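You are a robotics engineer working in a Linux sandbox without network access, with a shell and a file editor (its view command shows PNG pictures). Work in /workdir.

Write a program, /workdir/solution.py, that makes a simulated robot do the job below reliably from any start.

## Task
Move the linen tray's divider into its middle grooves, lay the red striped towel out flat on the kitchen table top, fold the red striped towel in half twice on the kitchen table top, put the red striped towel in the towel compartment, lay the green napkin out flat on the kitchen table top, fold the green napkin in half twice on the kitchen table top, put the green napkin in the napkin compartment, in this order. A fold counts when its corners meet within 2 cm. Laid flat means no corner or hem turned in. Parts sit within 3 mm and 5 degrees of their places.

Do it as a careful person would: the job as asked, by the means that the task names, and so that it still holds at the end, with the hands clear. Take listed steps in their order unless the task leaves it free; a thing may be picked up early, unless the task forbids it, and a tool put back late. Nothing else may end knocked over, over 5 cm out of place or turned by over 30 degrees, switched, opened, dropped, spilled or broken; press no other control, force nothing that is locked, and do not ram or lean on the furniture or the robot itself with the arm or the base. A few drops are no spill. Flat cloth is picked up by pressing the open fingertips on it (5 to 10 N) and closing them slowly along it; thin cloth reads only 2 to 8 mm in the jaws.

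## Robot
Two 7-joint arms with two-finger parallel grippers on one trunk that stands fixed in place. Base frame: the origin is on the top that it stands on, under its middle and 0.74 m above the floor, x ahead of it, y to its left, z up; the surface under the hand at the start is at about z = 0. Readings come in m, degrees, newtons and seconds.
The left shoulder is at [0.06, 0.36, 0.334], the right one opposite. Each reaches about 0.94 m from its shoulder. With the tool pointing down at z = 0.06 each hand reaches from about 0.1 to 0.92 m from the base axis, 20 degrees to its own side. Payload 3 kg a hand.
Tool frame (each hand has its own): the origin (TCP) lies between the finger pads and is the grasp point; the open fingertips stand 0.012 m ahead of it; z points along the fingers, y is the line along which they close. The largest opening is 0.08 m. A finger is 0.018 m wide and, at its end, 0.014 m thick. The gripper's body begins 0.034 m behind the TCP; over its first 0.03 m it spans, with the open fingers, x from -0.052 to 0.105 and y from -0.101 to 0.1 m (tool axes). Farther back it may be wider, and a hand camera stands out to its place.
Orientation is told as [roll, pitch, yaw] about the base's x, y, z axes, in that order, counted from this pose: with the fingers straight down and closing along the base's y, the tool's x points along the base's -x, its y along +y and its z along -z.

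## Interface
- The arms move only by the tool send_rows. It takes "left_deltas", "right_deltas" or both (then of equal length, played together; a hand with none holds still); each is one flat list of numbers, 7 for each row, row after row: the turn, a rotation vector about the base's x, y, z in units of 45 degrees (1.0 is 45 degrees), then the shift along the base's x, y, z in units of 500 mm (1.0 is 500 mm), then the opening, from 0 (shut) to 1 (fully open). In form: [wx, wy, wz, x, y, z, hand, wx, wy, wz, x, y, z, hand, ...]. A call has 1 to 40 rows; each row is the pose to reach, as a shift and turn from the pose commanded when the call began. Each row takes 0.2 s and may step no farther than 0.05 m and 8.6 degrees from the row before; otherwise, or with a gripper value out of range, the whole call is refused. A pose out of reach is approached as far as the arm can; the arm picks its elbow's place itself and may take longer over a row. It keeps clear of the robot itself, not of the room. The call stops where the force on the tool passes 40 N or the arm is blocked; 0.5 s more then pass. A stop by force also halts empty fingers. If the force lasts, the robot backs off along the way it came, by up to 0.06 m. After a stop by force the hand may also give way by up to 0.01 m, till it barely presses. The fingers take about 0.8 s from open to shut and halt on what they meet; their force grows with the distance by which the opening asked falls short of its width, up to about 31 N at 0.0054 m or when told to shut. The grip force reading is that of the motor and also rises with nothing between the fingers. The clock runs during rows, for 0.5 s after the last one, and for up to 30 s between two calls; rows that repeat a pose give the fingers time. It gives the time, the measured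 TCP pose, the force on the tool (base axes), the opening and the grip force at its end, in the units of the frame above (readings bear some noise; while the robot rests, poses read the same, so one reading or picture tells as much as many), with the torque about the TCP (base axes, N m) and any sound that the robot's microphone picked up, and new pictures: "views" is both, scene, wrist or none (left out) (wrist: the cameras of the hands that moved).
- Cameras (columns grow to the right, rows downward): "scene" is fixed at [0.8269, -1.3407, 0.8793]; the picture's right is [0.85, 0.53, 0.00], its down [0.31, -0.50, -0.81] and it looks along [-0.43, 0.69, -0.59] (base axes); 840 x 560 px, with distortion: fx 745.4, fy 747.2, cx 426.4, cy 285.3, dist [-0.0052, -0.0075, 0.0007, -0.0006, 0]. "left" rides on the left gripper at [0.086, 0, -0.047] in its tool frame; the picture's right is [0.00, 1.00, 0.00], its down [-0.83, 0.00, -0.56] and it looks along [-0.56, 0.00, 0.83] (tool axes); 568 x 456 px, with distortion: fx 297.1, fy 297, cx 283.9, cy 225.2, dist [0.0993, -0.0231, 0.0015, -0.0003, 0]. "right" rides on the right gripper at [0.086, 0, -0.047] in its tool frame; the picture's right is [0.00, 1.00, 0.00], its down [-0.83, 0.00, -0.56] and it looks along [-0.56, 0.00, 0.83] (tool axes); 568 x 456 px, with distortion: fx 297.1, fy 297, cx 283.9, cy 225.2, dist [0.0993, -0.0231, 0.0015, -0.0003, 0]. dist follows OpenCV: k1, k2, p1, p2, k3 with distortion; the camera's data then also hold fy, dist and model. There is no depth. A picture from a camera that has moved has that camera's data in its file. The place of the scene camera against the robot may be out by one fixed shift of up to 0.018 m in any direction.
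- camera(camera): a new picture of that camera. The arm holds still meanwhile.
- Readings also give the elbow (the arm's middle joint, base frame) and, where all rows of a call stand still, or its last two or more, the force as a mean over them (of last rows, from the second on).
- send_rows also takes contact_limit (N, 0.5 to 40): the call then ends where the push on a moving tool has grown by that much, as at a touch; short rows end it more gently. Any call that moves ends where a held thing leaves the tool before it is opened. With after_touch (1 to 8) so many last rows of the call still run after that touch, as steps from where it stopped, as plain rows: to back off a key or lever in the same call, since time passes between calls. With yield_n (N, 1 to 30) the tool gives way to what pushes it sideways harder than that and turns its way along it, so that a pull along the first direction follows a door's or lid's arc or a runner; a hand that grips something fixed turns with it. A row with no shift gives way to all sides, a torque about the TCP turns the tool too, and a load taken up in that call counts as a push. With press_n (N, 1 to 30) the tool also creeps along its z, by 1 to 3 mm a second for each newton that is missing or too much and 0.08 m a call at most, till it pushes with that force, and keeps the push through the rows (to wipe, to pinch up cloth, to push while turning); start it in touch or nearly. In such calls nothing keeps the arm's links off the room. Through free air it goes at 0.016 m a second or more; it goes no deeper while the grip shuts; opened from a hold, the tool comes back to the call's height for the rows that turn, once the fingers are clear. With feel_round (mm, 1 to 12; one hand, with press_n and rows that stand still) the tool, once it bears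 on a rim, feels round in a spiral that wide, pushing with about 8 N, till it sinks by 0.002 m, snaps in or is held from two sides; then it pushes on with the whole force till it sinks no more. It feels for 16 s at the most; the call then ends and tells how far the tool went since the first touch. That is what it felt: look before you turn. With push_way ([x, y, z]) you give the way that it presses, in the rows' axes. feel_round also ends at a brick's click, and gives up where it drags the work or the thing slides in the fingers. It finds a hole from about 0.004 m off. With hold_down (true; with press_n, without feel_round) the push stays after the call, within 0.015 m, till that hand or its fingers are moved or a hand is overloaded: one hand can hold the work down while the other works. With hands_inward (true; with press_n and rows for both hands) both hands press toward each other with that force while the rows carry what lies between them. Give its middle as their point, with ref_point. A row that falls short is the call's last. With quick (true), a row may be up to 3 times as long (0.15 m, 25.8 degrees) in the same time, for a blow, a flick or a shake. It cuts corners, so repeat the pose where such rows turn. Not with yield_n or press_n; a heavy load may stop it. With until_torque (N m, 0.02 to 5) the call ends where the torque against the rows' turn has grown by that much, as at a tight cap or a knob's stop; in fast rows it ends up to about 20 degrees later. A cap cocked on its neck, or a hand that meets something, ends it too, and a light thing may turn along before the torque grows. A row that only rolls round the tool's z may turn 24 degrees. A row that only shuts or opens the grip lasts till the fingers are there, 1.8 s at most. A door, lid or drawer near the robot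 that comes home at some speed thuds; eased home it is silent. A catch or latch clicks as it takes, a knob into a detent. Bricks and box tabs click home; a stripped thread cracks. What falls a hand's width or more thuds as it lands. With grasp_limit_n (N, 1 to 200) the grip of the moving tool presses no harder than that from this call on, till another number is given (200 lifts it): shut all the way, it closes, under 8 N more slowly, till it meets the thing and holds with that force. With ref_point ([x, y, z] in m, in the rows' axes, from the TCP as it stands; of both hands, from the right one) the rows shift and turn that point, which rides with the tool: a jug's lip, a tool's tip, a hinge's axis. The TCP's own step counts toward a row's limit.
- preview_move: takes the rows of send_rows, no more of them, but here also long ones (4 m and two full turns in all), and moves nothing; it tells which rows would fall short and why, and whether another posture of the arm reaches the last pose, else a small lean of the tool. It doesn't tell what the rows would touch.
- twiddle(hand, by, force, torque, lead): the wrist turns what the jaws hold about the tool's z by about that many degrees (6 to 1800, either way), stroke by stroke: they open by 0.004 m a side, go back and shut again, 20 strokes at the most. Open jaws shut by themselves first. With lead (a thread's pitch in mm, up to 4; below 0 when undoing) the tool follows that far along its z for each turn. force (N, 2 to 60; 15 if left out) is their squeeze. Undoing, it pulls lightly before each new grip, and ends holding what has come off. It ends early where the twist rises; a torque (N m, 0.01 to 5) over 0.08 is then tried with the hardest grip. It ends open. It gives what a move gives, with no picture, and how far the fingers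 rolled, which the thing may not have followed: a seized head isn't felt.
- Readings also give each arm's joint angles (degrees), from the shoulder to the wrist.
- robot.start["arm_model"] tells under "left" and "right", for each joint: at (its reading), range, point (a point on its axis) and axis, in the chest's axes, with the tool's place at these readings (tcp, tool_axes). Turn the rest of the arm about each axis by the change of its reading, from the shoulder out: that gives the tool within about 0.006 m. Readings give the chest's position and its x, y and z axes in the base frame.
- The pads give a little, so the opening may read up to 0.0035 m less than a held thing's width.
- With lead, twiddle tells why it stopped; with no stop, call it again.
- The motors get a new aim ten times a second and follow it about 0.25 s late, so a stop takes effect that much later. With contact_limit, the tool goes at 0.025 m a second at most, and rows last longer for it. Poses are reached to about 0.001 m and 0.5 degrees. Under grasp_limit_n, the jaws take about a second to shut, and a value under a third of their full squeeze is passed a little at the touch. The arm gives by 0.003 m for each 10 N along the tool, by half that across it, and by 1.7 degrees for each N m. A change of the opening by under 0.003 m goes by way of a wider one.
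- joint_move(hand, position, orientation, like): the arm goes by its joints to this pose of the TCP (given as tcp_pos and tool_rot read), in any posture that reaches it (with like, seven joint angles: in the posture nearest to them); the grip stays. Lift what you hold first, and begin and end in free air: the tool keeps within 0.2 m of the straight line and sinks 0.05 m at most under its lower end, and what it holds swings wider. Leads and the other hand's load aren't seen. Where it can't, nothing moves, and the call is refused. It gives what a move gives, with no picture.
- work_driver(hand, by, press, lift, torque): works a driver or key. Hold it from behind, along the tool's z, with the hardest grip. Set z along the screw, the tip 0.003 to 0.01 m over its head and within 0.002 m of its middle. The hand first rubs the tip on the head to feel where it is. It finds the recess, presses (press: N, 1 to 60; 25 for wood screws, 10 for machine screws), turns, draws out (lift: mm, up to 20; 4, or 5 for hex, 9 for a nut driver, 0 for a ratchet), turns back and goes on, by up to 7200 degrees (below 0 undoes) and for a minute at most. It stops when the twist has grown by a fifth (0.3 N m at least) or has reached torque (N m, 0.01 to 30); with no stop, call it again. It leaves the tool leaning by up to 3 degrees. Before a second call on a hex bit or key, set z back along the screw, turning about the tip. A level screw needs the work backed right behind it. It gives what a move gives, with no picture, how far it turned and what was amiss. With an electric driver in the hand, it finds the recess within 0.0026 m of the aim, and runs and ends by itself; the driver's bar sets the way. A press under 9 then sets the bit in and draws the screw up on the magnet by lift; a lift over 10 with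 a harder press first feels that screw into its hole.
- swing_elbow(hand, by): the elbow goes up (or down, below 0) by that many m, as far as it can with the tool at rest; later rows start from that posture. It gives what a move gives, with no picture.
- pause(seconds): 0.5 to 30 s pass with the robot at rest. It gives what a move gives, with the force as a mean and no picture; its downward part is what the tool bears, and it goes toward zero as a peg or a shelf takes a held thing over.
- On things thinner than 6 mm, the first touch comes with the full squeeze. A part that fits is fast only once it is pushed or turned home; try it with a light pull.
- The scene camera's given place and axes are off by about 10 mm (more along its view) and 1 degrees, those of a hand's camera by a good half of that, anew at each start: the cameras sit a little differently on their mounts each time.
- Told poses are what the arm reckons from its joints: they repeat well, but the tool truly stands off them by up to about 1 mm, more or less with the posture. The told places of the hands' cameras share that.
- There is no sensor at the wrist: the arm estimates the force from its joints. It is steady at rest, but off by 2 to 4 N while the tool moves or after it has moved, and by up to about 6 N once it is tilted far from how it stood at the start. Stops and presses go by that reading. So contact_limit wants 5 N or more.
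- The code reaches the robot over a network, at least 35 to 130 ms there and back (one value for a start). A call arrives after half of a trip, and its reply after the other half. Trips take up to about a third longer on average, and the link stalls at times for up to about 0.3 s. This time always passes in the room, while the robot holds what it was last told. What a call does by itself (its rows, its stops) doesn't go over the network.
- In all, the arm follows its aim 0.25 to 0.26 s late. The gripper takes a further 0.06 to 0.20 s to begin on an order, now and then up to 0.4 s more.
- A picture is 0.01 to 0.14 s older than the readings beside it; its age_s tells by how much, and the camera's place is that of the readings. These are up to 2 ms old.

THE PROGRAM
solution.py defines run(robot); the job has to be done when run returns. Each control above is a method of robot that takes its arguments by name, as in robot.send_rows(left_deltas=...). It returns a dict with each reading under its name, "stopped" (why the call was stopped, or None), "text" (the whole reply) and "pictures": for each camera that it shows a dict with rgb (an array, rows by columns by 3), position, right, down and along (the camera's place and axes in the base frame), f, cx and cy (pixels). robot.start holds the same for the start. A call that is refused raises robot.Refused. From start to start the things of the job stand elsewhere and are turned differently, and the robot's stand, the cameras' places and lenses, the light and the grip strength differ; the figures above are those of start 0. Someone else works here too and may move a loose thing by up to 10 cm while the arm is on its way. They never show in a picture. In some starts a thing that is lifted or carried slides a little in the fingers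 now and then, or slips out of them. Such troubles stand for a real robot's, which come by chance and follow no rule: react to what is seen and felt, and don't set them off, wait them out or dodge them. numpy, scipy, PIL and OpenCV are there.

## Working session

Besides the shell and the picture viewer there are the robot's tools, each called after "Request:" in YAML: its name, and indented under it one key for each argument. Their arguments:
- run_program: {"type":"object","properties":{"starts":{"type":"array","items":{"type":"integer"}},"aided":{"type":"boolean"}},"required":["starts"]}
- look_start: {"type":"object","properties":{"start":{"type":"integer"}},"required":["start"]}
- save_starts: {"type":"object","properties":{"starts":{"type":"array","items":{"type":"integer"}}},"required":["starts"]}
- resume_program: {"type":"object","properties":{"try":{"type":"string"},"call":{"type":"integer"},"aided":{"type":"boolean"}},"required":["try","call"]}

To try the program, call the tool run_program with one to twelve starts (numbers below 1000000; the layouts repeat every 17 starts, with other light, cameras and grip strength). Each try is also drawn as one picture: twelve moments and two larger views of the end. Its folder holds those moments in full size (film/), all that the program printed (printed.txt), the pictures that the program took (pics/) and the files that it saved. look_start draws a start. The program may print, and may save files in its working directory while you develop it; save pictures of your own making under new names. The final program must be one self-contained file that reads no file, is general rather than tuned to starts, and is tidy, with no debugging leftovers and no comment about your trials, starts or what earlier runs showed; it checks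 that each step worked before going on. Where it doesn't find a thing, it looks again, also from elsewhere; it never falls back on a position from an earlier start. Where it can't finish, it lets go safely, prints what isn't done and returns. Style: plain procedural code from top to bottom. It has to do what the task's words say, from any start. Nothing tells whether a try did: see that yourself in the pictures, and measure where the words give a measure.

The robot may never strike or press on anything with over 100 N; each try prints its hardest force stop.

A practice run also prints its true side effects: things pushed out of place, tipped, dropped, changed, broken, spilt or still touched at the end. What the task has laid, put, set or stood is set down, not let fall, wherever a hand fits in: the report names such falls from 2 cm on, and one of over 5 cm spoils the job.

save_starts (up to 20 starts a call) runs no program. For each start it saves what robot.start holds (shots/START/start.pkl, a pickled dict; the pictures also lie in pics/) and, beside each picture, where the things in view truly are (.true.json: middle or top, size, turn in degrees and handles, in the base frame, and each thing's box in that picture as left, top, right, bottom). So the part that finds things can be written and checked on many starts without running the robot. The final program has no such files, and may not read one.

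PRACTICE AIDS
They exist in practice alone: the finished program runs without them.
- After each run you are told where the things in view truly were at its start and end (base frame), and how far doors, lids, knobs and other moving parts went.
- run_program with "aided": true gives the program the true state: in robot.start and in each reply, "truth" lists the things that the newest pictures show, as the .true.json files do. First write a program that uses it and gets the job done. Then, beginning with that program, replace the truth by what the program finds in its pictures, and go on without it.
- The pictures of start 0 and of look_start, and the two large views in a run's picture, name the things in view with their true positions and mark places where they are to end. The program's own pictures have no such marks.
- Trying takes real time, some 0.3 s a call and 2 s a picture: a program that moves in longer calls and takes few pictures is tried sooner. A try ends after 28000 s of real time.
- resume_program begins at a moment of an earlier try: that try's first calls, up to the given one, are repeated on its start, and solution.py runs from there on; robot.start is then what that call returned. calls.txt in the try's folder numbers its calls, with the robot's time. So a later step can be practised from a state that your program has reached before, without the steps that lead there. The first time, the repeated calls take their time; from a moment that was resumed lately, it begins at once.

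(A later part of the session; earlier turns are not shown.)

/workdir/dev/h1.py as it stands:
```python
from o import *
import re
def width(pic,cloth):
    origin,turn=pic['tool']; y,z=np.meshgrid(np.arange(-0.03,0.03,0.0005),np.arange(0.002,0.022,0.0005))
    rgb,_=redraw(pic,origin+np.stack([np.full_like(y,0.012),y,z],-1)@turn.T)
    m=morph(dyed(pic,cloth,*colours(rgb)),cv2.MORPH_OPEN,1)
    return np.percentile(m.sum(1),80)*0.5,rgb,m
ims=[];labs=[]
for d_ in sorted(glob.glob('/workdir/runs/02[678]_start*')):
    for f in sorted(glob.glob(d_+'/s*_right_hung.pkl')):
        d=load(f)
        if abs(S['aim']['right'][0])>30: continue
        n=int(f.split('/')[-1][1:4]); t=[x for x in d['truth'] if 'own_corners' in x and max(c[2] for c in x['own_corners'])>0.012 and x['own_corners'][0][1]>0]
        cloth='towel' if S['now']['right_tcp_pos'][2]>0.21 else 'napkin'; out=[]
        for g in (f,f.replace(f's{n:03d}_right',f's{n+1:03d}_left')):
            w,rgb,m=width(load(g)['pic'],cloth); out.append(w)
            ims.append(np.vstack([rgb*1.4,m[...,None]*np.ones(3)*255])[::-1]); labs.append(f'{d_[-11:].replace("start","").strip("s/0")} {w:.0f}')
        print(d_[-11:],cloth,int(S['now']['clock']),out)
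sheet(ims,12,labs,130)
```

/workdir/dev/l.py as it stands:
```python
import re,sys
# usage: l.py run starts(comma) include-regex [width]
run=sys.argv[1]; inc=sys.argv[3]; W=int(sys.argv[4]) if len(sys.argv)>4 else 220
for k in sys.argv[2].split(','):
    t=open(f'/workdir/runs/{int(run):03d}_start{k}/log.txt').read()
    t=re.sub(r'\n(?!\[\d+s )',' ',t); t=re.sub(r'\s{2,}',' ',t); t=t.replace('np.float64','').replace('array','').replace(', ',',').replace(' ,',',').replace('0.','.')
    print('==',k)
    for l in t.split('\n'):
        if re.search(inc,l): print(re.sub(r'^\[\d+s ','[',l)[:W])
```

```bash
cd /workdir; cat src/e_spread.py
```

```text
# ---------------------------------------------------------------- laying a cloth out

SIZE = {'towel': (0.43, 0.315), 'napkin': (0.322, 0.322)}
INSET = 0.02  # how far from an edge's end a hand takes it
UPPER_LAYER = 0.02  # how much farther in than usual a pinch is set to get only the upper of two layers
TILT = 8  # by how much hands that work abreast lean toward each other


def hem_beside(shape, index, side, distance):
    """The outline's point at a distance from one of its points, the way into the cloth there, and how crooked it is."""
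    line = shape['outline']
    steps = side * np.arange(int(distance / MM) - 25, int(distance / MM) + 16)
    middle, direction, scatter = line_through(line[(index + steps) % len(line)])
    stray = abs((line[index] - middle) @ across(direction))
    return line[(index + steps[25]) % len(line)], side * across(direction), scatter / 0.002 + stray / 0.012


def striped_along(shape, points, along):
    """At what share of the places the towel's stripes, which follow its long hems, run in a direction."""
    turn = wrap(lookup(shape, shape['stripes'], points) - heading(along), 180)
    return np.mean(lookup(shape, shape['mask'], points) & (np.abs(turn) < 20))


def crosswise(shape, points, along):
    """At what share of the places the cloth shows that no long hem of its top layer runs in a direction."""
    return 0 if shape['stripes'] is None else 1 - striped_along(shape, points, along)


def corner_grips(shape, corners):
    """Ways to take a cloth at a corner, each as its flaw, the point of the edge, the way into the cloth and the hand's yaw.

    A hem is better than the very tip, which may stay curled after the pinch.
    """
    grips = []
    for corner in corners:
        edges = corner['back'], corner['ahead']
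        grips.append((corner['flaw'] + 3, corner['at'], unit(sum(edges)), None))
        narrow = max(0, PINCH / np.tan(np.radians(corner['angle'])))
        for along, side in (edges, edges[::-1]) if 55 < corner['angle'] < 150 else ():
            edge, inward = corner['at'] + (0.017 + narrow) * along, unit(side - (side @ along) * along)
            flaw = corner['flaw'] + narrow / 0.03 + 0.7 * crosswise(shape, edge + 0.025 * (inward + along), along)
            grips.append((flaw, edge, inward, heading(along)))
    return grips


def grips_beside(shape, corners):
    """Ways to take a cloth a little beside a corner."""
    beside = [(corner['flaw'], side, *hem_beside(shape, corner['index'], side, 0.055)) for corner in corners for side in (-1, 1)]
    return [(flaw + crooked - 1.5, edge, inward, heading(inward) - 90 * side) for flaw, side, edge, inward, crooked in beside]


def outer_grips(shape, centre):
    """Ways to take a cloth anywhere on its outline, the farther from a centre the better."""
    grips = []
    for index in range(0, len(shape['outline']), 15):
        edge, inward, crooked = hem_beside(shape, index, 1, 0.025)
        if not lookup(shape, shape['unseen'], edge):
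            grips.append((gap(edge, centre), edge, inward))
    farthest = max([distance for distance, _, _ in grips], default=0)
    return [(7 + 50 * (farthest - distance), edge, inward, None) for distance, edge, inward in grips]


def best_grip(hands, grips, depth):
    """The hand and the pinch for the best of the grips that is in reach and has not been tried in vain."""
    for flaw, edge, inward, yaw in sorted(grips, key=lambda g: g[0]):
        for hand in hands:
            spot = pinch_at(hand, edge + depth * inward, inward, yaw) or pinch_at(hand, edge + depth * inward, inward)
            if spot and all(gap(spot[0], old) > 0.015 for old in S['tried']):
                log('edge spot', flaw, 'tip' if yaw is None else 'hem', hand, spot[0], spot[1], yaw, depth)
                return hand, spot
    return None, None


def pick_up(hand, cloth, shape, spot):
    """Pinch the cloth and raise it a little; returns whether it holds."""
    S['tried'].append(spot[0])
    if pinch(cloth, shape, **{hand: spot}):
        go(hand, way(tcp(hand) + 0.04 * UP), step=0.015)
        squeeze_fully(hand)
    if not holding(hand):
        let_go([hand])
    return holding(hand)


def lookout(hand):
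    """From where a hand watches the cloth hang from the other one."""
    return viewpoint(at(bench() + [0.02, -0.05 + 0.4 * SIDE[hand]], 0.42), -90 * SIDE[hand], 62)


def hang_up(hand, cloth):
    """Lift the cloth by one hand and bring it over the bench; returns how far down it hangs."""
    other, height = OTHER[hand], np.hypot(*SIZE[cloth]) + 0.08
    go(other, lookout(other))
    out = away_from_shoulders(hand, 0.42)
    path = [way(at(out, 0.25)), way(at(out, height))]
    if out[1] < -0.25 and hand == 'right':
        path = [way(at(out, 0.25)), way((0.40, -0.6, height - 0.03), 0), way((0.46, -0.25, height), 30)]
    S['last seen'][cloth] = [bench()]
    go(hand, *path, way(at(bench() + [0.02, -0.05], height), -60 * SIDE[hand]), ease=5)
    squeeze_fully(hand)
    rest(1.0)
    lowest = hanging_end(picture(other, 'rough'), cloth, tcp(hand))
    log('HANG', lowest and height - lowest, st(hand), truth(cloth)[0])
    if not holding(hand):
        raise Trouble(f'the {cloth} slipped out')
    return 0.2 if lowest is None else height - lowest


def take_far_end(hand, cloth, length, keep, depth):
    """Lower the hanging cloth onto the bench, drawing it toward the hand's own side; the other hand pinches its far end."""
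    side, other = SIDE[hand], OTHER[hand]
    x, y = bench() + [0.02, -0.035 - (0.055 if keep else 0.095) * side]
    path = [(-0.03, length + 0.03), (0.07, length - 0.04)]
    path += [(0.34, max(length - 0.26, 0.13))] if keep else [(0.22, max(length - 0.17, 0.03)), (0.235, 0.025)]
    go(hand, *[way((x, y + side * ahead, z)) for ahead, z in path], step=0.03, ease=3)
    near_end = tcp(hand)[:2]
    if not keep:
        let_go([hand])
        go(hand, way(at(near_end, 0.15)), lookout(hand))
    S['tried'] = []
    for attempt in range(3):
        go(other, viewpoint((x - 0.02, y - side * 0.14, 0.32), 75 * side, 25))
        shape = see_cloth(picture(other, 'trail'), cloth, (x - 0.2, x + 0.2, *sorted([y - side * 0.2, y + side * 0.22])))
        if shape is None or keep != holding(hand):
            break
        tip = np.min(side * shape['outline'][:, 1])
        corners = [{**c, 'flaw': c['flaw'] + 40 * max(0, side * c['at'][1] - tip)} for c in shape['corners'] if side * c['at'][1] < tip + 0.05]
        grips = corner_grips(shape, corners) + outer_grips(shape, near_end)
        if keep and other == 'right' and cloth == 'napkin':
            grips += grips_beside(shape, corners)
        _, spot = best_grip([other], [g for g in grips if not keep or gap(g[1], near_end) > 0.22], depth)
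        if spot and pick_up(other, cloth, shape, spot):
            return
    raise Trouble(f'the far end of the {cloth} could not be taken')


def take_both_ends(hand, cloth):
    """Pass the cloth from hand to hand, each taking its lowest tip, until they hold it by opposite corners.

    A cloth that stays short hangs doubled, so only its upper layer is taken next.
    """
    for turn in range(6):
        length = hang_up(hand, cloth)
        share = length / np.hypot(*SIZE[cloth])
        keep = share > (0.88 if cloth == 'towel' and not turn else 0.83) - 0.02 * turn
        take_far_end(hand, cloth, length, keep, UPPER_LAYER * (share < (0.73 if turn else 0.5)))
        if keep:
            return
        hand = OTHER[hand]
    raise Trouble(f'the {cloth} does not hang freely')


def pair(right, direction, span, z):
    """Waypoints for both hands, the left one a span from the right, with their cameras on the outside."""
    return {'right': way(at(right, z), direction), 'left': way(at(right + span * toward(direction), z), direction - 180)}


def abreast(middle, direction, span, z):
    """Waypoints for both hands on either side of a middle. They lean toward each other, which keeps their wrists apart.

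    Close to the right shoulder, both swing toward it.
    """
    tilt = np.interp(span, [0.13, 0.19], [14, TILT])
    right, left = [at(middle + side * span / 2 * toward(direction), z) for side in (-1, 1)]
    swings = [(swing, leaning(direction, tilt - swing) + leaning(180, 0.45 * swing)) for swing in range(0, 27, 2)]
    swing, right_lean = next((s for s in swings if reaches('right', right, s[1])), (0, least_lean('right', right, direction)))
    lean, = between([leaning(direction - 180, tilt)], [leaning(bearing('left', left), tilt + 7)], min(swing / 10, 1))
    leans = (lean + leaning(180, degrees) for degrees in range(0, 25, 2))
    left_lean = next((lean for lean in leans if reaches('left', left, lean)), least_lean('left', left, direction - 180))
    return {'right': way(right, direction, None, right_lean), 'left': way(left, direction - 180, None, left_lean)}


def held_line():
    """The middle, the direction and the length of the line from the right hand to the left."""
    right, left = tcp('right')[:2], tcp('left')[:2]
    return (right + left) / 2, wrap(heading(left - right)), gap(right, left)


def together(*pairs, **options):
    move(**{hand: [p[hand] for p in pairs] for hand in HANDS}, **options)


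def lay_diagonal(cloth):
    """Stretch the cloth between the hands and draw it in over the table's front edge; the right hand lets go."""
    front, diagonal = S['table']['front'], np.hypot(*SIZE[cloth])
    span = max(min(gap(tcp('left'), tcp('right')), 0.7 * diagonal) - 0.02, 0.24)
    together(pair(np.array([front - 0.13, 0.1]), 90, span, 0.30), ease=3)
    span = pull_taut(span, diagonal + 0.02) - 0.005
    direction = 73 if cloth == 'towel' else 62
    end = np.array([front - 0.348, S['table']['left'] - 0.38])
    together(*[pair(np.array([front + 0.05, end[1] - 0.05]), 90, span, z) for z in (0.30, 0.09)], ease=3)
    laid = pair(end, direction, span, 0.05)
    together(laid, step=0.028)
    move(right=[way(at(end, 0.02))], left=[way(laid['left'][0] - 0.02 * UP, lean=leaning(direction - 180, 12))])
    let_go(['right'])
    return end


def take_next_corner(cloth, dropped):
    """The right hand takes the corner that lies a long hem away from the one in the left hand, if that hem lies on top."""
    length = SIZE[cloth][0]
    for attempt in range(3):
        go('right', way(at(tcp('right'), 0.15)), viewpoint(at(bench() - [0.13, 0.14], 0.42), 0, 22))
        shape = see_cloth(picture('right', 'diag'), cloth, box_round(bench(), 0.3))
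        spot = next_corner(shape, length, dropped) if shape and holding('left') else None
        if spot is None:
            break
        if pinch(cloth, shape, right=spot):
            return True
        let_go(['right'])
    return False


def next_corner(shape, length, dropped):
    diagonal = unit(tcp('left')[:2] - dropped)
    held, choices = tcp('left')[:2] + 0.02 * diagonal, []
    for corner in shape['corners']:
        to_held, misfit = unit(held - corner['at']), abs(gap(held, corner['at']) / length - 0.98)
        along, side = sorted([corner['back'], corner['ahead']], key=lambda edge: -edge @ to_held)
        inward = unit(side - (side @ along) * along)
        spot = pinch_at('right', corner['at'] + INSET * along, inward, heading(inward) + 90 * np.sign(across(inward) @ along))
        covered = crosswise(shape, corner['at'] + 0.04 * inward + np.linspace(0.08, 0.26, 10)[:, None] * to_held, to_held)
        log('  corner', corner['at'], corner['flaw'], misfit, along @ to_held, covered, bool(spot))
        if spot and covered < 0.35 and abs((corner['at'] - held) @ across(diagonal)) > 0.1 and gap(spot[0][:2], tcp('left')[:2]) > 0.2:
            choices.append((corner['flaw'] + 15 * misfit + 5 * (1 - along @ to_held), spot))
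    flaw, spot = min(choices, key=lambda choice: choice[0], default=(np.inf, None))
    log('NEXT', flaw, truth(D['cloth']))
    return spot if flaw < 6 else None


def straight_edges(shape, least):
    """The straight stretches of the outline that are at least so long, counterclockwise, each as its two ends."""
    line = shape['outline']
    ends = cv2.approxPolyDP((line / MM).astype(np.float32), 11, True)[:, 0] * MM
    ends = np.sort([np.argmin(np.linalg.norm(line - p, axis=1)) for p in ends])
    edges = []
    for k, first in enumerate(ends):
        for skip in (1, 2):
            points = np.roll(line, -first, 0)[:(ends[(k + skip) % len(ends)] - first) % len(line) + 1]
            if gap(points[0], points[-1]) > least and line_through(points)[2] < 0.007:
                edges.append(points)
    return edges


def hems_on_top(shape, length):
    """Lines between two corners of the outline where a long hem of the towel lies across other layers, each with its flaw."""
    hems = []
    for a, b in permutations([corner['at'] for corner in shape['corners']], 2) if shape['stripes'] is not None else ():
        points, along = np.linspace(a, b, 400), unit(b - a)
        inside, outside = [striped_along(shape, points[120:-40] + side * 0.03 * across(along), along) for side in (1, -1)]
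        if 0.8 < gap(a, b) / length < 1.15 and inside > 0.7 and outside < 0.3:
            hems.append((1.5 + 5 * striped_along(shape, points - 0.015 * across(along), along), points))
    return hems


def hem_end(shape, hand, run, along, depth):
    """The pinch nearest to the beginning of a hem, and its flaw."""
    flaw = min([corner['flaw'] for corner in shape['corners'] if gap(corner['at'], run[0]) < 0.015] + [2.0])
    for farther in np.arange(0, 0.075, 0.01):
        edge = run[np.argmax(np.linalg.norm(run - run[0], axis=1) > INSET * (1 if flaw < 1.5 else 1.5) + farther)]
        spot = pinch_at(hand, edge + depth * across(along), across(along), heading(along) - 180 * (hand == 'left'), 0 if heading(along) > 45 else TILT)
        if spot:
            return spot, flaw + 30 * farther
    return None, np.inf


def open_hem(shape, cloth):
    """The best long hem on the cloth's far or right side: its flaw, whether it is the far one, and the pinches near its ends."""
    length, depth, hems = SIZE[cloth][0], UPPER_LAYER * (shape['area'] < 0.58 * np.prod(SIZE[cloth])), []
    for flaw, points in [(0, edge) for edge in straight_edges(shape, 0.7 * length)] + hems_on_top(shape, length):
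        _, along, scatter = line_through(points)
        share = gap(points[0], points[-1]) / length
        if not -30 < heading(along) < 155 or share > 1.15:
            continue
        right, right_flaw = hem_end(shape, 'right', points, along, depth)
        left, left_flaw = hem_end(shape, 'left', points[::-1], along, depth)
        covered = crosswise(shape, points[40:-40] + 0.035 * across(along), along)
        flaw += right_flaw + left_flaw + scatter / 0.004 + 10 * abs(share - 1) + 7 * covered
        log('  hem', points[[0, -1]], share, flaw, right_flaw, left_flaw, covered)
        if flaw < 8 and gap(left[0], right[0]) > 0.16 + 0.07 * abs(along[0]):
            hems.append((flaw, heading(along) > 45, {'right': right, 'left': left}))
    hem = min(hems, key=lambda hem: hem[0] + 1.5 * (hem[1] and S['laid outward'] > 0), default=None)
    log('HEM', *(hem[:2] if hem else (np.inf, None)))
    return hem


def middle_line(cloth):
    """The y of the middle of a cloth that is laid out on the bench."""
    return S['table']['left'] - max(SIZE[cloth][0] / 2 + 0.025, 0.22)


def hold_up(cloth):
    """Lift the cloth by both ends of a hem and pull that taut; returns the span between the hands."""
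    length, depth = SIZE[cloth]
    middle, direction, span = held_line()
    span, goal = min(span, length - 2 * INSET) - 0.015, np.array([S['table']['front'] - 0.16, middle_line(cloth)])
    S['last seen'][cloth] = [bench()]
    move(step=0.02, **{hand: [leaned(hand, at(tcp(hand) + 0.008 * unit(tcp(OTHER[hand]) - tcp(hand)), 0.07), None, None, S['aim'][hand][1])]
                       for hand in HANDS})
    for hand in HANDS:
        squeeze_fully(hand)
    together(*[abreast(*between((middle, direction, span, 0.07), (goal, 90, span, depth + 0.05), share)) for share in (1 / 3, 2 / 3, 1)], ease=3)
    return pull_taut(span, length + 0.01)


def hem_at(cloth, span, x, z):
    return pair(np.array([x, middle_line(cloth) - span / 2]), 90, span, z)


def draw_in(cloth, span):
    """Lay the cloth that both hands hold by a hem by drawing it in over the table's front edge."""
    front, depth = S['table']['front'], SIZE[cloth][1]
    near = front + 0.02 - depth
    together(*[hem_at(cloth, span, front + 0.05, z) for z in (depth + 0.03, 0.08)], ease=3)
    log('hung', truth(cloth))
    together(*[hem_at(cloth, span, x, z) for x, z in ((front - 0.06, 0.06), (near + 0.03, 0.045), (near, 0.025))], step=0.025)
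    let_go(HANDS)
    S['laid outward'] = 0


def lay_outward(cloth, span):
    """Lay the cloth that both hands hold by a hem away from the robot, letting go past the table's edge, where the pinch falls open."""
    end, depth = S['table']['front'] + 0.008, SIZE[cloth][1]
    together(hem_at(cloth, span, end - depth - 0.005, depth + 0.015), ease=4)
    rest(0.5)
    picture('right', 'out'); log('OUT', st('left'), truth(cloth))
    together(*[hem_at(cloth, span, x, z) for x, z in ((end - depth + 0.06, depth - 0.03), (end - 0.02, 0.04), (end, 0.02))], step=0.022)
    let_go(HANDS)
    S['laid outward'] += 1


def lay_by_hem(cloth, shape, flaw, far, spots):
    """Lay the cloth again by an open hem. A hem with a fault is drawn in, so that it hangs free the next time."""
    if not pinch(cloth, shape, **spots):
        raise Trouble('a pinch missed')
    span = hold_up(cloth)
    faulty = span < SIZE[cloth][0] - 0.075 or flaw > 3.5 or (far and S['laid outward'] >= (1 if flaw > 2.5 else 2))
    (draw_in if faulty else lay_outward)(cloth, span)


def slide_spots(shape, cloth):
    """For an open cloth that hangs over the table's front edge: where each hand presses on it and how far it slides."""
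    fit, (length, depth), front = rectangle_of(shape), SIZE[cloth], S['table']['front']
    right, _, _, left = quad = fit['quad']
    if over_table(quad, 0.001).all() or shape['area'] < 0.62 * length * depth or abs(gap(right, left) - length) > 0.035:
        return None
    if fit['missing'][[0, 3]].max() > 0.025 or fit['stray'] > 0.03:
        return None
    along, inset, slides = unit(left - right), np.array([0.028, gap(right, left) / 2 - 0.06]), {}
    middle = (left + right) / 2
    goal = np.array([front - 0.012 - depth, np.clip(middle_line(cloth), middle[1] - 0.02, middle[1] + 0.02)])
    for hand, yaw, opening, lean in (('right', 90, 0.02, np.zeros(2)), ('left', 0, 0.05, leaning(180, 20))):
        p = middle - inset[0] * across(along) + SIDE[hand] * inset[1] * along
        q = goal + inset * [1, SIDE[hand]]
        lean = lean if hand == 'left' else least_lean(hand, at(min(p, q, key=lambda r: r[1]), PINCH_Z), yaw)
        slides[hand] = way(at(p, PINCH_Z), yaw, opening, lean), at(q - p, 0)
    return slides if all(shift[0] < 0.005 for _, shift in slides.values()) and abs(along[0]) < 0.3 else None


def slide_back(cloth, shape, slides):
    """Press the fingertips on the cloth behind its near hem and slide it fully onto the table."""
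    spots = {hand: spot for hand, (spot, _) in slides.items()}
    approach(cloth, shape, spots)
    touch_down(spots)
    goals = {hand: tcp(hand) + shift for hand, (_, shift) in slides.items()}
    for _ in range(4):
        rows = int(max(gap(tcp(hand)[:2], goals[hand][:2]) for hand in HANDS) / 0.01) + 2
        shares = np.r_[0, 0, np.linspace(0, 1, rows), 1]
        sliding = {hand: [(tcp(hand) + share * at(goals[hand] - tcp(hand), 0), *here(hand)[1:]) for share in shares] for hand in HANDS}
        if not play(sliding, press_n=6, push_way=[0, 0, -1]):
            break
    log('SLID', [s for _, s in slides.values()], st('left'), st('right'))
    lift_off(HANDS, 0.04)


def fetch(cloth, shape):
    """Bring a cloth that offers no edge to the right hand onto the bench, by a pinch anywhere on it."""
    depth = cv2.distanceTransform(shape['mask'].astype(np.uint8), cv2.DIST_L2, 5)[::12, ::12] * MM
    points = grid(shape['box'], PINCH_Z)[::12, ::12]
    for p in points[depth > 0.01][np.argsort(-depth[depth > 0.01])]:
        tray = S['tray']
        along, sideways = (p[:2] - tray['middle']) @ tray['along'], (p[:2] - tray['middle']) @ across(tray['along'])
        if over_tray(p, 0.045):
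            p = p + (TRAY_FLOOR + 0.01) * UP
            if not (0.062 < abs(along) < 0.18 and abs(sideways) < 0.08):
                continue
        for hand in HANDS:
            for yaw in heading(tray['along']) + np.array([0, 180, 90, -90]):
                yaw = easy_yaw(hand, p, yaw)
                if over_table(p, 0.03) and can_press(hand, p, yaw, (0, 0)) and all(gap(p, old) > 0.02 for old in S['tried']):
                    S['tried'].append(p)
                    log('FETCH', hand, p, yaw)
                    station(**{hand: way(at(p, 0.25), yaw, PINCH)})
                    if pinch(cloth, shape, **{hand: way(p, yaw, PINCH, (0, 0))}):
                        go(hand, way(tcp(hand) + 0.04 * UP), step=0.015)
                    set_down(cloth)
                    return
    S['tried'] = []


def unfurl(cloth, shape):
    """Take a heap up, find two neighbouring corners of it and lay it out by them."""
    grips = corner_grips(shape, shape['corners']) + outer_grips(shape, shape['middle'])
    neat = sum(corner['flaw'] < 1 for corner in shape['corners']) > 2 and shape['area'] < 0.58 * np.prod(SIZE[cloth])
    hand, spot = best_grip(['right', 'left'] if shape['middle'][1] > -0.1 else ['right'], grips, UPPER_LAYER * neat)
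    if spot is None:
        return fetch(cloth, shape)
    if shape['middle'][1] > -0.25:
        station(**{OTHER[hand]: lookout(OTHER[hand]), hand: way(at(bench() + [0, 0.1 if hand == 'left' else -0.35], 0.26), spot[1], spot[3])})
    if pick_up(hand, cloth, shape, spot):
        take_both_ends(hand, cloth)
        S['tried'] = []
        if take_next_corner(cloth, lay_diagonal(cloth)):
            draw_in(cloth, hold_up(cloth))
        else:
            let_go(['left'])


def set_down(cloth):
    """Bring whatever the hands still hold down on the bench and open them."""
    holders = sorted((hand for hand in HANDS if holding(hand)), key=lambda hand: tcp(hand)[2])
    low = all(tcp(hand)[2] < 0.04 and over_table(tcp(hand), -0.03) and not over_tray(tcp(hand)) for hand in holders)
    carrier = None if low else holders[-1]
    idle = [hand for hand in HANDS if hand != carrier and S['aim'][hand][2] < 0.02]
    if idle:
        let_go(idle, 0.03)
    if not carrier and gap(tcp('left'), tcp('right')) < 0.25:
        part_hands()
    if carrier:
        rise([OTHER[carrier]], 0.2)
        go(OTHER[carrier], PARKED[OTHER[carrier]])
        S['last seen'][cloth] = [bench()]
        out, spot = away_from_shoulders(carrier, 0.36), bench() + [0.02, 0.04]
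        go(carrier, way(at(out, 0.25)), way(at(out, 0.55)), way(at(spot, 0.55), -60 * SIDE[carrier]), way(at(spot, 0.4)),
           way(at(bench() + [0, -0.12], 0.025)), ease=3)
        let_go([carrier])
```

```bash
cd /workdir/dev; cp -r ../src ../tmp/src_v16; python3 h1.py 2>&1 | tail -60; python3 l.py 028 0,1,2,3,4,5,6,7,8,9,10,11,12,13,14,15,16,17,18,19,20,21,22,25,26,28,30,31,32,33 'TROUBLE' 150 2>/dev/null | head -60; cat mock.py | head -80
```

```text
/026_start0 towel 305 [np.float64(0.0), np.float64(2.5)]
026_start10 towel 206 [np.float64(20.0), np.float64(1.5)]
026_start11 napkin 280 [np.float64(1.5), np.float64(1.5)]
/026_start2 towel 391 [np.float64(0.7000000000000028), np.float64(2.0)]
/026_start4 towel 259 [np.float64(0.0), np.float64(0.0)]
/026_start5 napkin 505 [np.float64(1.5), np.float64(4.0)]
/026_start6 towel 289 [np.float64(0.0), np.float64(3.5)]
/026_start7 napkin 452 [np.float64(3.1000000000000014), np.float64(2.5)]
/026_start8 towel 244 [np.float64(7.0), np.float64(7.0)]
/026_start8 towel 555 [np.float64(0.0), np.float64(2.6000000000000014)]
/026_start9 napkin 248 [np.float64(0.0), np.float64(10.0)]
/026_start9 napkin 533 [np.float64(1.5), np.float64(1.5)]
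/027_start0 towel 373 [np.float64(2.5), np.float64(2.5)]
/027_start1 napkin 383 [np.float64(0.0), np.float64(0.0)]
027_start10 towel 250 [np.float64(0.0), np.float64(4.5)]
027_start10 napkin 646 [np.float64(0.10000000000000142), np.float64(1.5)]
027_start11 napkin 512 [np.float64(15.600000000000001), np.float64(3.1000000000000014)]
027_start12 napkin 326 [np.float64(1.5), np.float64(11.5)]
027_start12 napkin 685 [np.float64(12.0), np.float64(3.1000000000000014)]
027_start13 napkin 245 [np.float64(0.0), np.float64(2.0)]
027_start15 napkin 324 [np.float64(2.0), np.float64(0.0)]
027_start16 napkin 465 [np.float64(0.0), np.float64(5.0)]
/027_start3 napkin 286 [np.float64(2.5), np.float64(0.0)]
/027_start6 towel 415 [np.float64(0.0), np.float64(0.0)]
/027_start7 napkin 625 [np.float64(5.5), np.float64(5.100000000000001)]
028_start18 napkin 386 [np.float64(4.0), np.float64(17.0)]
028_start19 napkin 302 [np.float64(1.6000000000000014), np.float64(2.0)]
028_start20 napkin 540 [np.float64(1.5), np.float64(2.0)]
028_start21 napkin 326 [np.float64(4.0), np.float64(2.0)]
028_start22 napkin 417 [np.float64(1.6000000000000014), np.float64(1.5)]
028_start25 napkin 361 [np.float64(0.10000000000000142), np.float64(1.5)]
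028_start28 napkin 469 [np.float64(0.10000000000000142), np.float64(2.0)]
028_start31 napkin 326 [np.float64(0.0), np.float64(2.5)]
028_start32 napkin 604 [np.float64(2.0), np.float64(1.5)]
028_start33 napkin 312 [np.float64(1.5), np.float64(2.0)]
# dry run of the new steps against an ideal robot
from o import *
import copy
class R:
    Refused=type('Refused',(Exception,),{})
    def send_rows(s,**k):
        out={'stopped':None,'text':'','clock':S['now']['clock']+1}
        for h in HANDS:
            if h+'_deltas' in k:
                r=np.array(k[h+'_deltas']).reshape(-1,7); assert 1<=len(r)<=40
                st_=np.diff(np.r_[np.zeros((1,7)),r],axis=0); assert np.linalg.norm(st_[:,3:6],axis=1).max()*0.5<=0.05, 'step'
                T=[Rotation.from_rotvec(x[:3]*45,degrees=True) for x in np.r_[np.zeros((1,7)),r]]
                assert max(np.degrees((b*a.inv()).magnitude()) for a,b in zip(T,T[1:]))<=8.6,'turn'
                out[h+'_tcp_pos']=(tcp(h)+r[-1,3:6]*0.5).tolist()
                out[h+'_tool_rot']=Rotation.from_matrix(T[-1].as_matrix()@axes(h)@FINGERS_DOWN).as_euler('xyz',degrees=True).tolist()
                out[h+'_gripper_width']=max(r[-1,6]*0.08,next(W)if h=='right' and r[-1,6]==0 and jaws(h)>0.007 else jaws(h) if jaws(h)<0.007 else 0.003); out[h+'_grasp_force']=30
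        return out
    def pause(s,**k): return {'stopped':None,'text':''}
    swing_elbow=joint_move=camera=pause
import itertools
picture=lambda *a:None
g=globals()
import o
for name,val in dict(picture=lambda *a:None,still_there=lambda *a:True,find_tray=lambda:None,dev_call=lambda r:None).items(): setattr(o,name,val)
for f,cloth,step in (('10:167','towel','smooth'),('3:536','napkin','smooth'),('9:209','napkin',0),('5:520','napkin',1),('5:562','napkin',2),('0:321','towel',1),('0:370','towel',2)):
    k,t=map(int,f.split(':')); fs=sorted(glob.glob(f'/workdir/runs/026_start{k}/s*find.pkl')); cs=[pickle.load(open(x,'rb'))['now']['clock'] for x in fs]
    d=load(fs[int(np.argmin(np.abs(np.array(cs)-t)))]); S['robot']=R(); S['one layer']=0.002; W=itertools.chain([0.002,0.002],itertools.repeat(0.004))
    sh=see_cloth(d['pic'],cloth,box_round(bench(),0.33)); c0=S['now']['clock']
    if step=='smooth': smooth_corners(cloth,sh)
    elif step==2: put_away(cloth,sh)
    else: fold(cloth,sh,step)
    print(f,step,'calls',S['now']['clock']-c0)
```

```bash
cd /workdir; for d in runs/028_start*; do echo "== $d"; grep -h -E 'TROUBLE|STATE|CLOTH' $d/log.txt | sed -E 's/^\[[0-9]+s ([0-9]+)\.[0-9] c[0-9]+\]/\1/' | cut -c1-70 | awk '{printf "%s | ", $0} END {print ""}' | sed -E 's/STATE //g; s/TROUBLE/!!/g' | cut -c1-900; done
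```

```text
== runs/028_start18
37 CLOTH napkin | 43 None 0 0 0.18 | 267 None 0 0 0.83 | 311 None 0 1 0.87 | 325 0 0 1 0.99 | 347 0 0 1 0.99 | 405 1 1 0 0.5 | 450 None 2 0 0.28 | 514 !! the napkin slipped out L [0.457, 0.263, 0.535] [0, 0, -59] | 520 None 0 0 0.27 | 739 !! the napkin does not hang freely L [0.51, 0.356, 0.052] [0, | 
== runs/028_start19
36 CLOTH napkin | 42 None 0 0 0.24 | 185 None 0 0 0.85 | 227 None 0 1 0.84 | 242 0 0 1 0.98 | 265 0 0 1 0.99 | 318 1 1 0 0.5 | 378 2 2 0 0.26 | 640 CLOTH towel | 647 None 0 0 0.27 | 
== runs/028_start20
37 CLOTH napkin | 43 None 0 0 0.21 | 180 None 0 0 0.34 | 299 None 0 0 0.79 | 340 None 0 1 0.8 | 354 None 0 1 0.98 | 379 None 0 1 0.98 | 401 0 0 1 0.98 | 409 !! stopped in row 23 (left hand): the arm was blocked (arm ne | 419 None 1 0 0.98 | 470 None 0 1 0.83 | 486 None 0 1 0.99 | 510 0 0 1 0.99 | 555 1 1 0 0.5 | 620 None 2 0 0.27 | 
== runs/028_start21
37 CLOTH napkin | 43 None 0 0 0.17 | 194 None 0 0 0.7 | 231 None 0 1 0.83 | 246 0 0 1 0.99 | 272 0 0 1 0.99 | 280 !! stopped in row 23 (left hand): the arm was blocked (arm ne | 290 0 1 0 0.99 | 344 1 1 0 0.5 | 384 2 2 0 0.26 | 661 CLOTH towel | 670 None 0 0 0.27 | 
== runs/028_start22
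37 CLOTH napkin | 44 None 0 0 0.2 | 295 None 0 0 0.71 | 334 None 0 1 0.77 | 357 None 0 1 0.98 | 380 0 0 1 1.0 | 436 1 1 0 0.51 | 477 2 2 0 0.26 | 608 !! out of reach L [0.291, 0.004, 0.243] [8, -18, -95] F[0, 0, | 635 None 2 0 0.2 | 
== runs/028_start25
36 CLOTH napkin | 42 None 0 0 0.19 | 252 None 0 0 0.85 | 287 None 0 1 0.82 | 302 0 0 1 1.0 | 324 0 0 1 1.0 | 378 1 1 0 0.5 | 424 2 2 0 0.27 | 681 CLOTH towel | 689 None 0 0 0.32 | 
== runs/028_start26
39 CLOTH napkin | 46 None 0 0 0.18 | 164 None 0 0 0.71 | 211 None 0 1 0.87 | 263 None 0 2 0.82 | 313 None 0 3 0.87 | 357 None 0 4 0.8 | 413 None 0 5 0.82 | 455 None 0 6 0.88 | 707 None 0 0 0.47 | 
== runs/028_start28
36 CLOTH napkin | 42 None 0 0 0.18 | 209 None 0 0 0.65 | 246 None 0 1 0.79 | 288 None 0 2 0.77 | 324 None 0 3 0.8 | 345 None 0 3 0.87 | 400 None 0 4 0.74 | 415 0 0 4 0.98 | 437 0 0 4 0.99 | 487 1 1 0 0.5 | 526 2 2 0 0.26 | 
== runs/028_start30
37 CLOTH napkin | 45 None 0 0 0.26 | 197 None 0 0 0.33 | 315 None 0 0 0.47 | 334 !! a pinch missed L [0.542, 0.211, 0.015] [0, -9, 179] F[3, - | 347 None 0 1 0.44 | 490 None 0 0 0.47 | 507 !! a pinch missed L [0.308, 0.367, 0.017] [0, 17, -52] F[0, 0 | 513 None 0 1 0.48 | 525 !! out of reach L [0.291, 0.444, 0.059] [0, -11, 177] F[0, 0, | 534 None 0 0 0.48 | 570 None 0 1 0.58 | 621 None 0 2 0.78 | 637 0 0 2 0.97 | 663 None 0 2 0.98 | 684 None 0 2 0.98 | 732 None 0 3 0.87 | 
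== runs/028_start31
39 CLOTH napkin | 46 None 0 0 0.25 | 197 None 0 0 0.77 | 240 None 0 1 0.86 | 255 0 0 1 0.98 | 279 0 0 1 0.98 | 343 1 1 0 0.5 | 399 2 2 0 0.25 | 639 !! stopped in row 4 (right hand): the arm was blocked; the co | 642 !! in set_down stopped in row 3 (right hand): the arm was blo | 645 !! in set_down stopped in row 2 (right hand): the arm was blo | 647 !! in set_down stopped in row 2 (right hand): the arm was blo | 652 !! out of reach L [0.269, -0.001, 0.134] [12, -11, -108] F[0, | 655 !! stopped in row 2 (right hand): the arm was blocked; the co | 657 !! in set_down stopped in row 2 (right hand): the arm was blo | 672 None 2 0 0.16 | 710 None 0 0 0.25 | 
== runs/028_start32
35 CLOTH napkin | 41 None 0 0 0.18 | 183 None 0 0 0.58 | 215 !! the cloth slipped out L [0.446, 0.524, 0.372] [0, -7, -89] | 232 None 0 1 0.25 | 382 None 0 0 0.81 | 424 None 0 1 0.81 | 439 None 0 1 0.94 | 476 None 0 2 0.77 | 490 None 0 2 0.93 | 533 None 0 3 0.79 | 548 0 0 3 1.0 | 570 0 0 3 1.0 | 620 1 1 0 0.5 | 667 2 2 0 0.26 | 
== runs/028_start33
37 CLOTH napkin | 44 None 0 0 0.18 | 193 None 0 0 0.9 | 235 None 0 1 0.82 | 250 0 0 1 0.98 | 274 0 0 1 0.98 | 330 1 1 0 0.5 | 372 2 2 0 0.25 | 578 !! stopped in row 3 (right hand): the arm was blocked (upper  | 580 !! in set_down stopped in row 2 (right hand): the arm was blo | 582 !! in set_down stopped in row 1 (right hand): the arm was blo | 583 !! in set_down stopped in row 2 (right hand): the arm was blo | 589 !! stopped in row 2 (right hand): the arm was blocked (upper  | 593 !! stopped in row 3 (right hand): the arm was blocked (upper  | 595 !! stopped in row 2 (right hand): the arm was blocked (upper  | 595 !! stopped in row 2 (right hand): the arm was blocked; the co | 597 !! stopped in row 2 (right hand): the arm was blocked (upper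  | 614 None 2 0 0.2 | 654 None 0 0 0.22 | 
```

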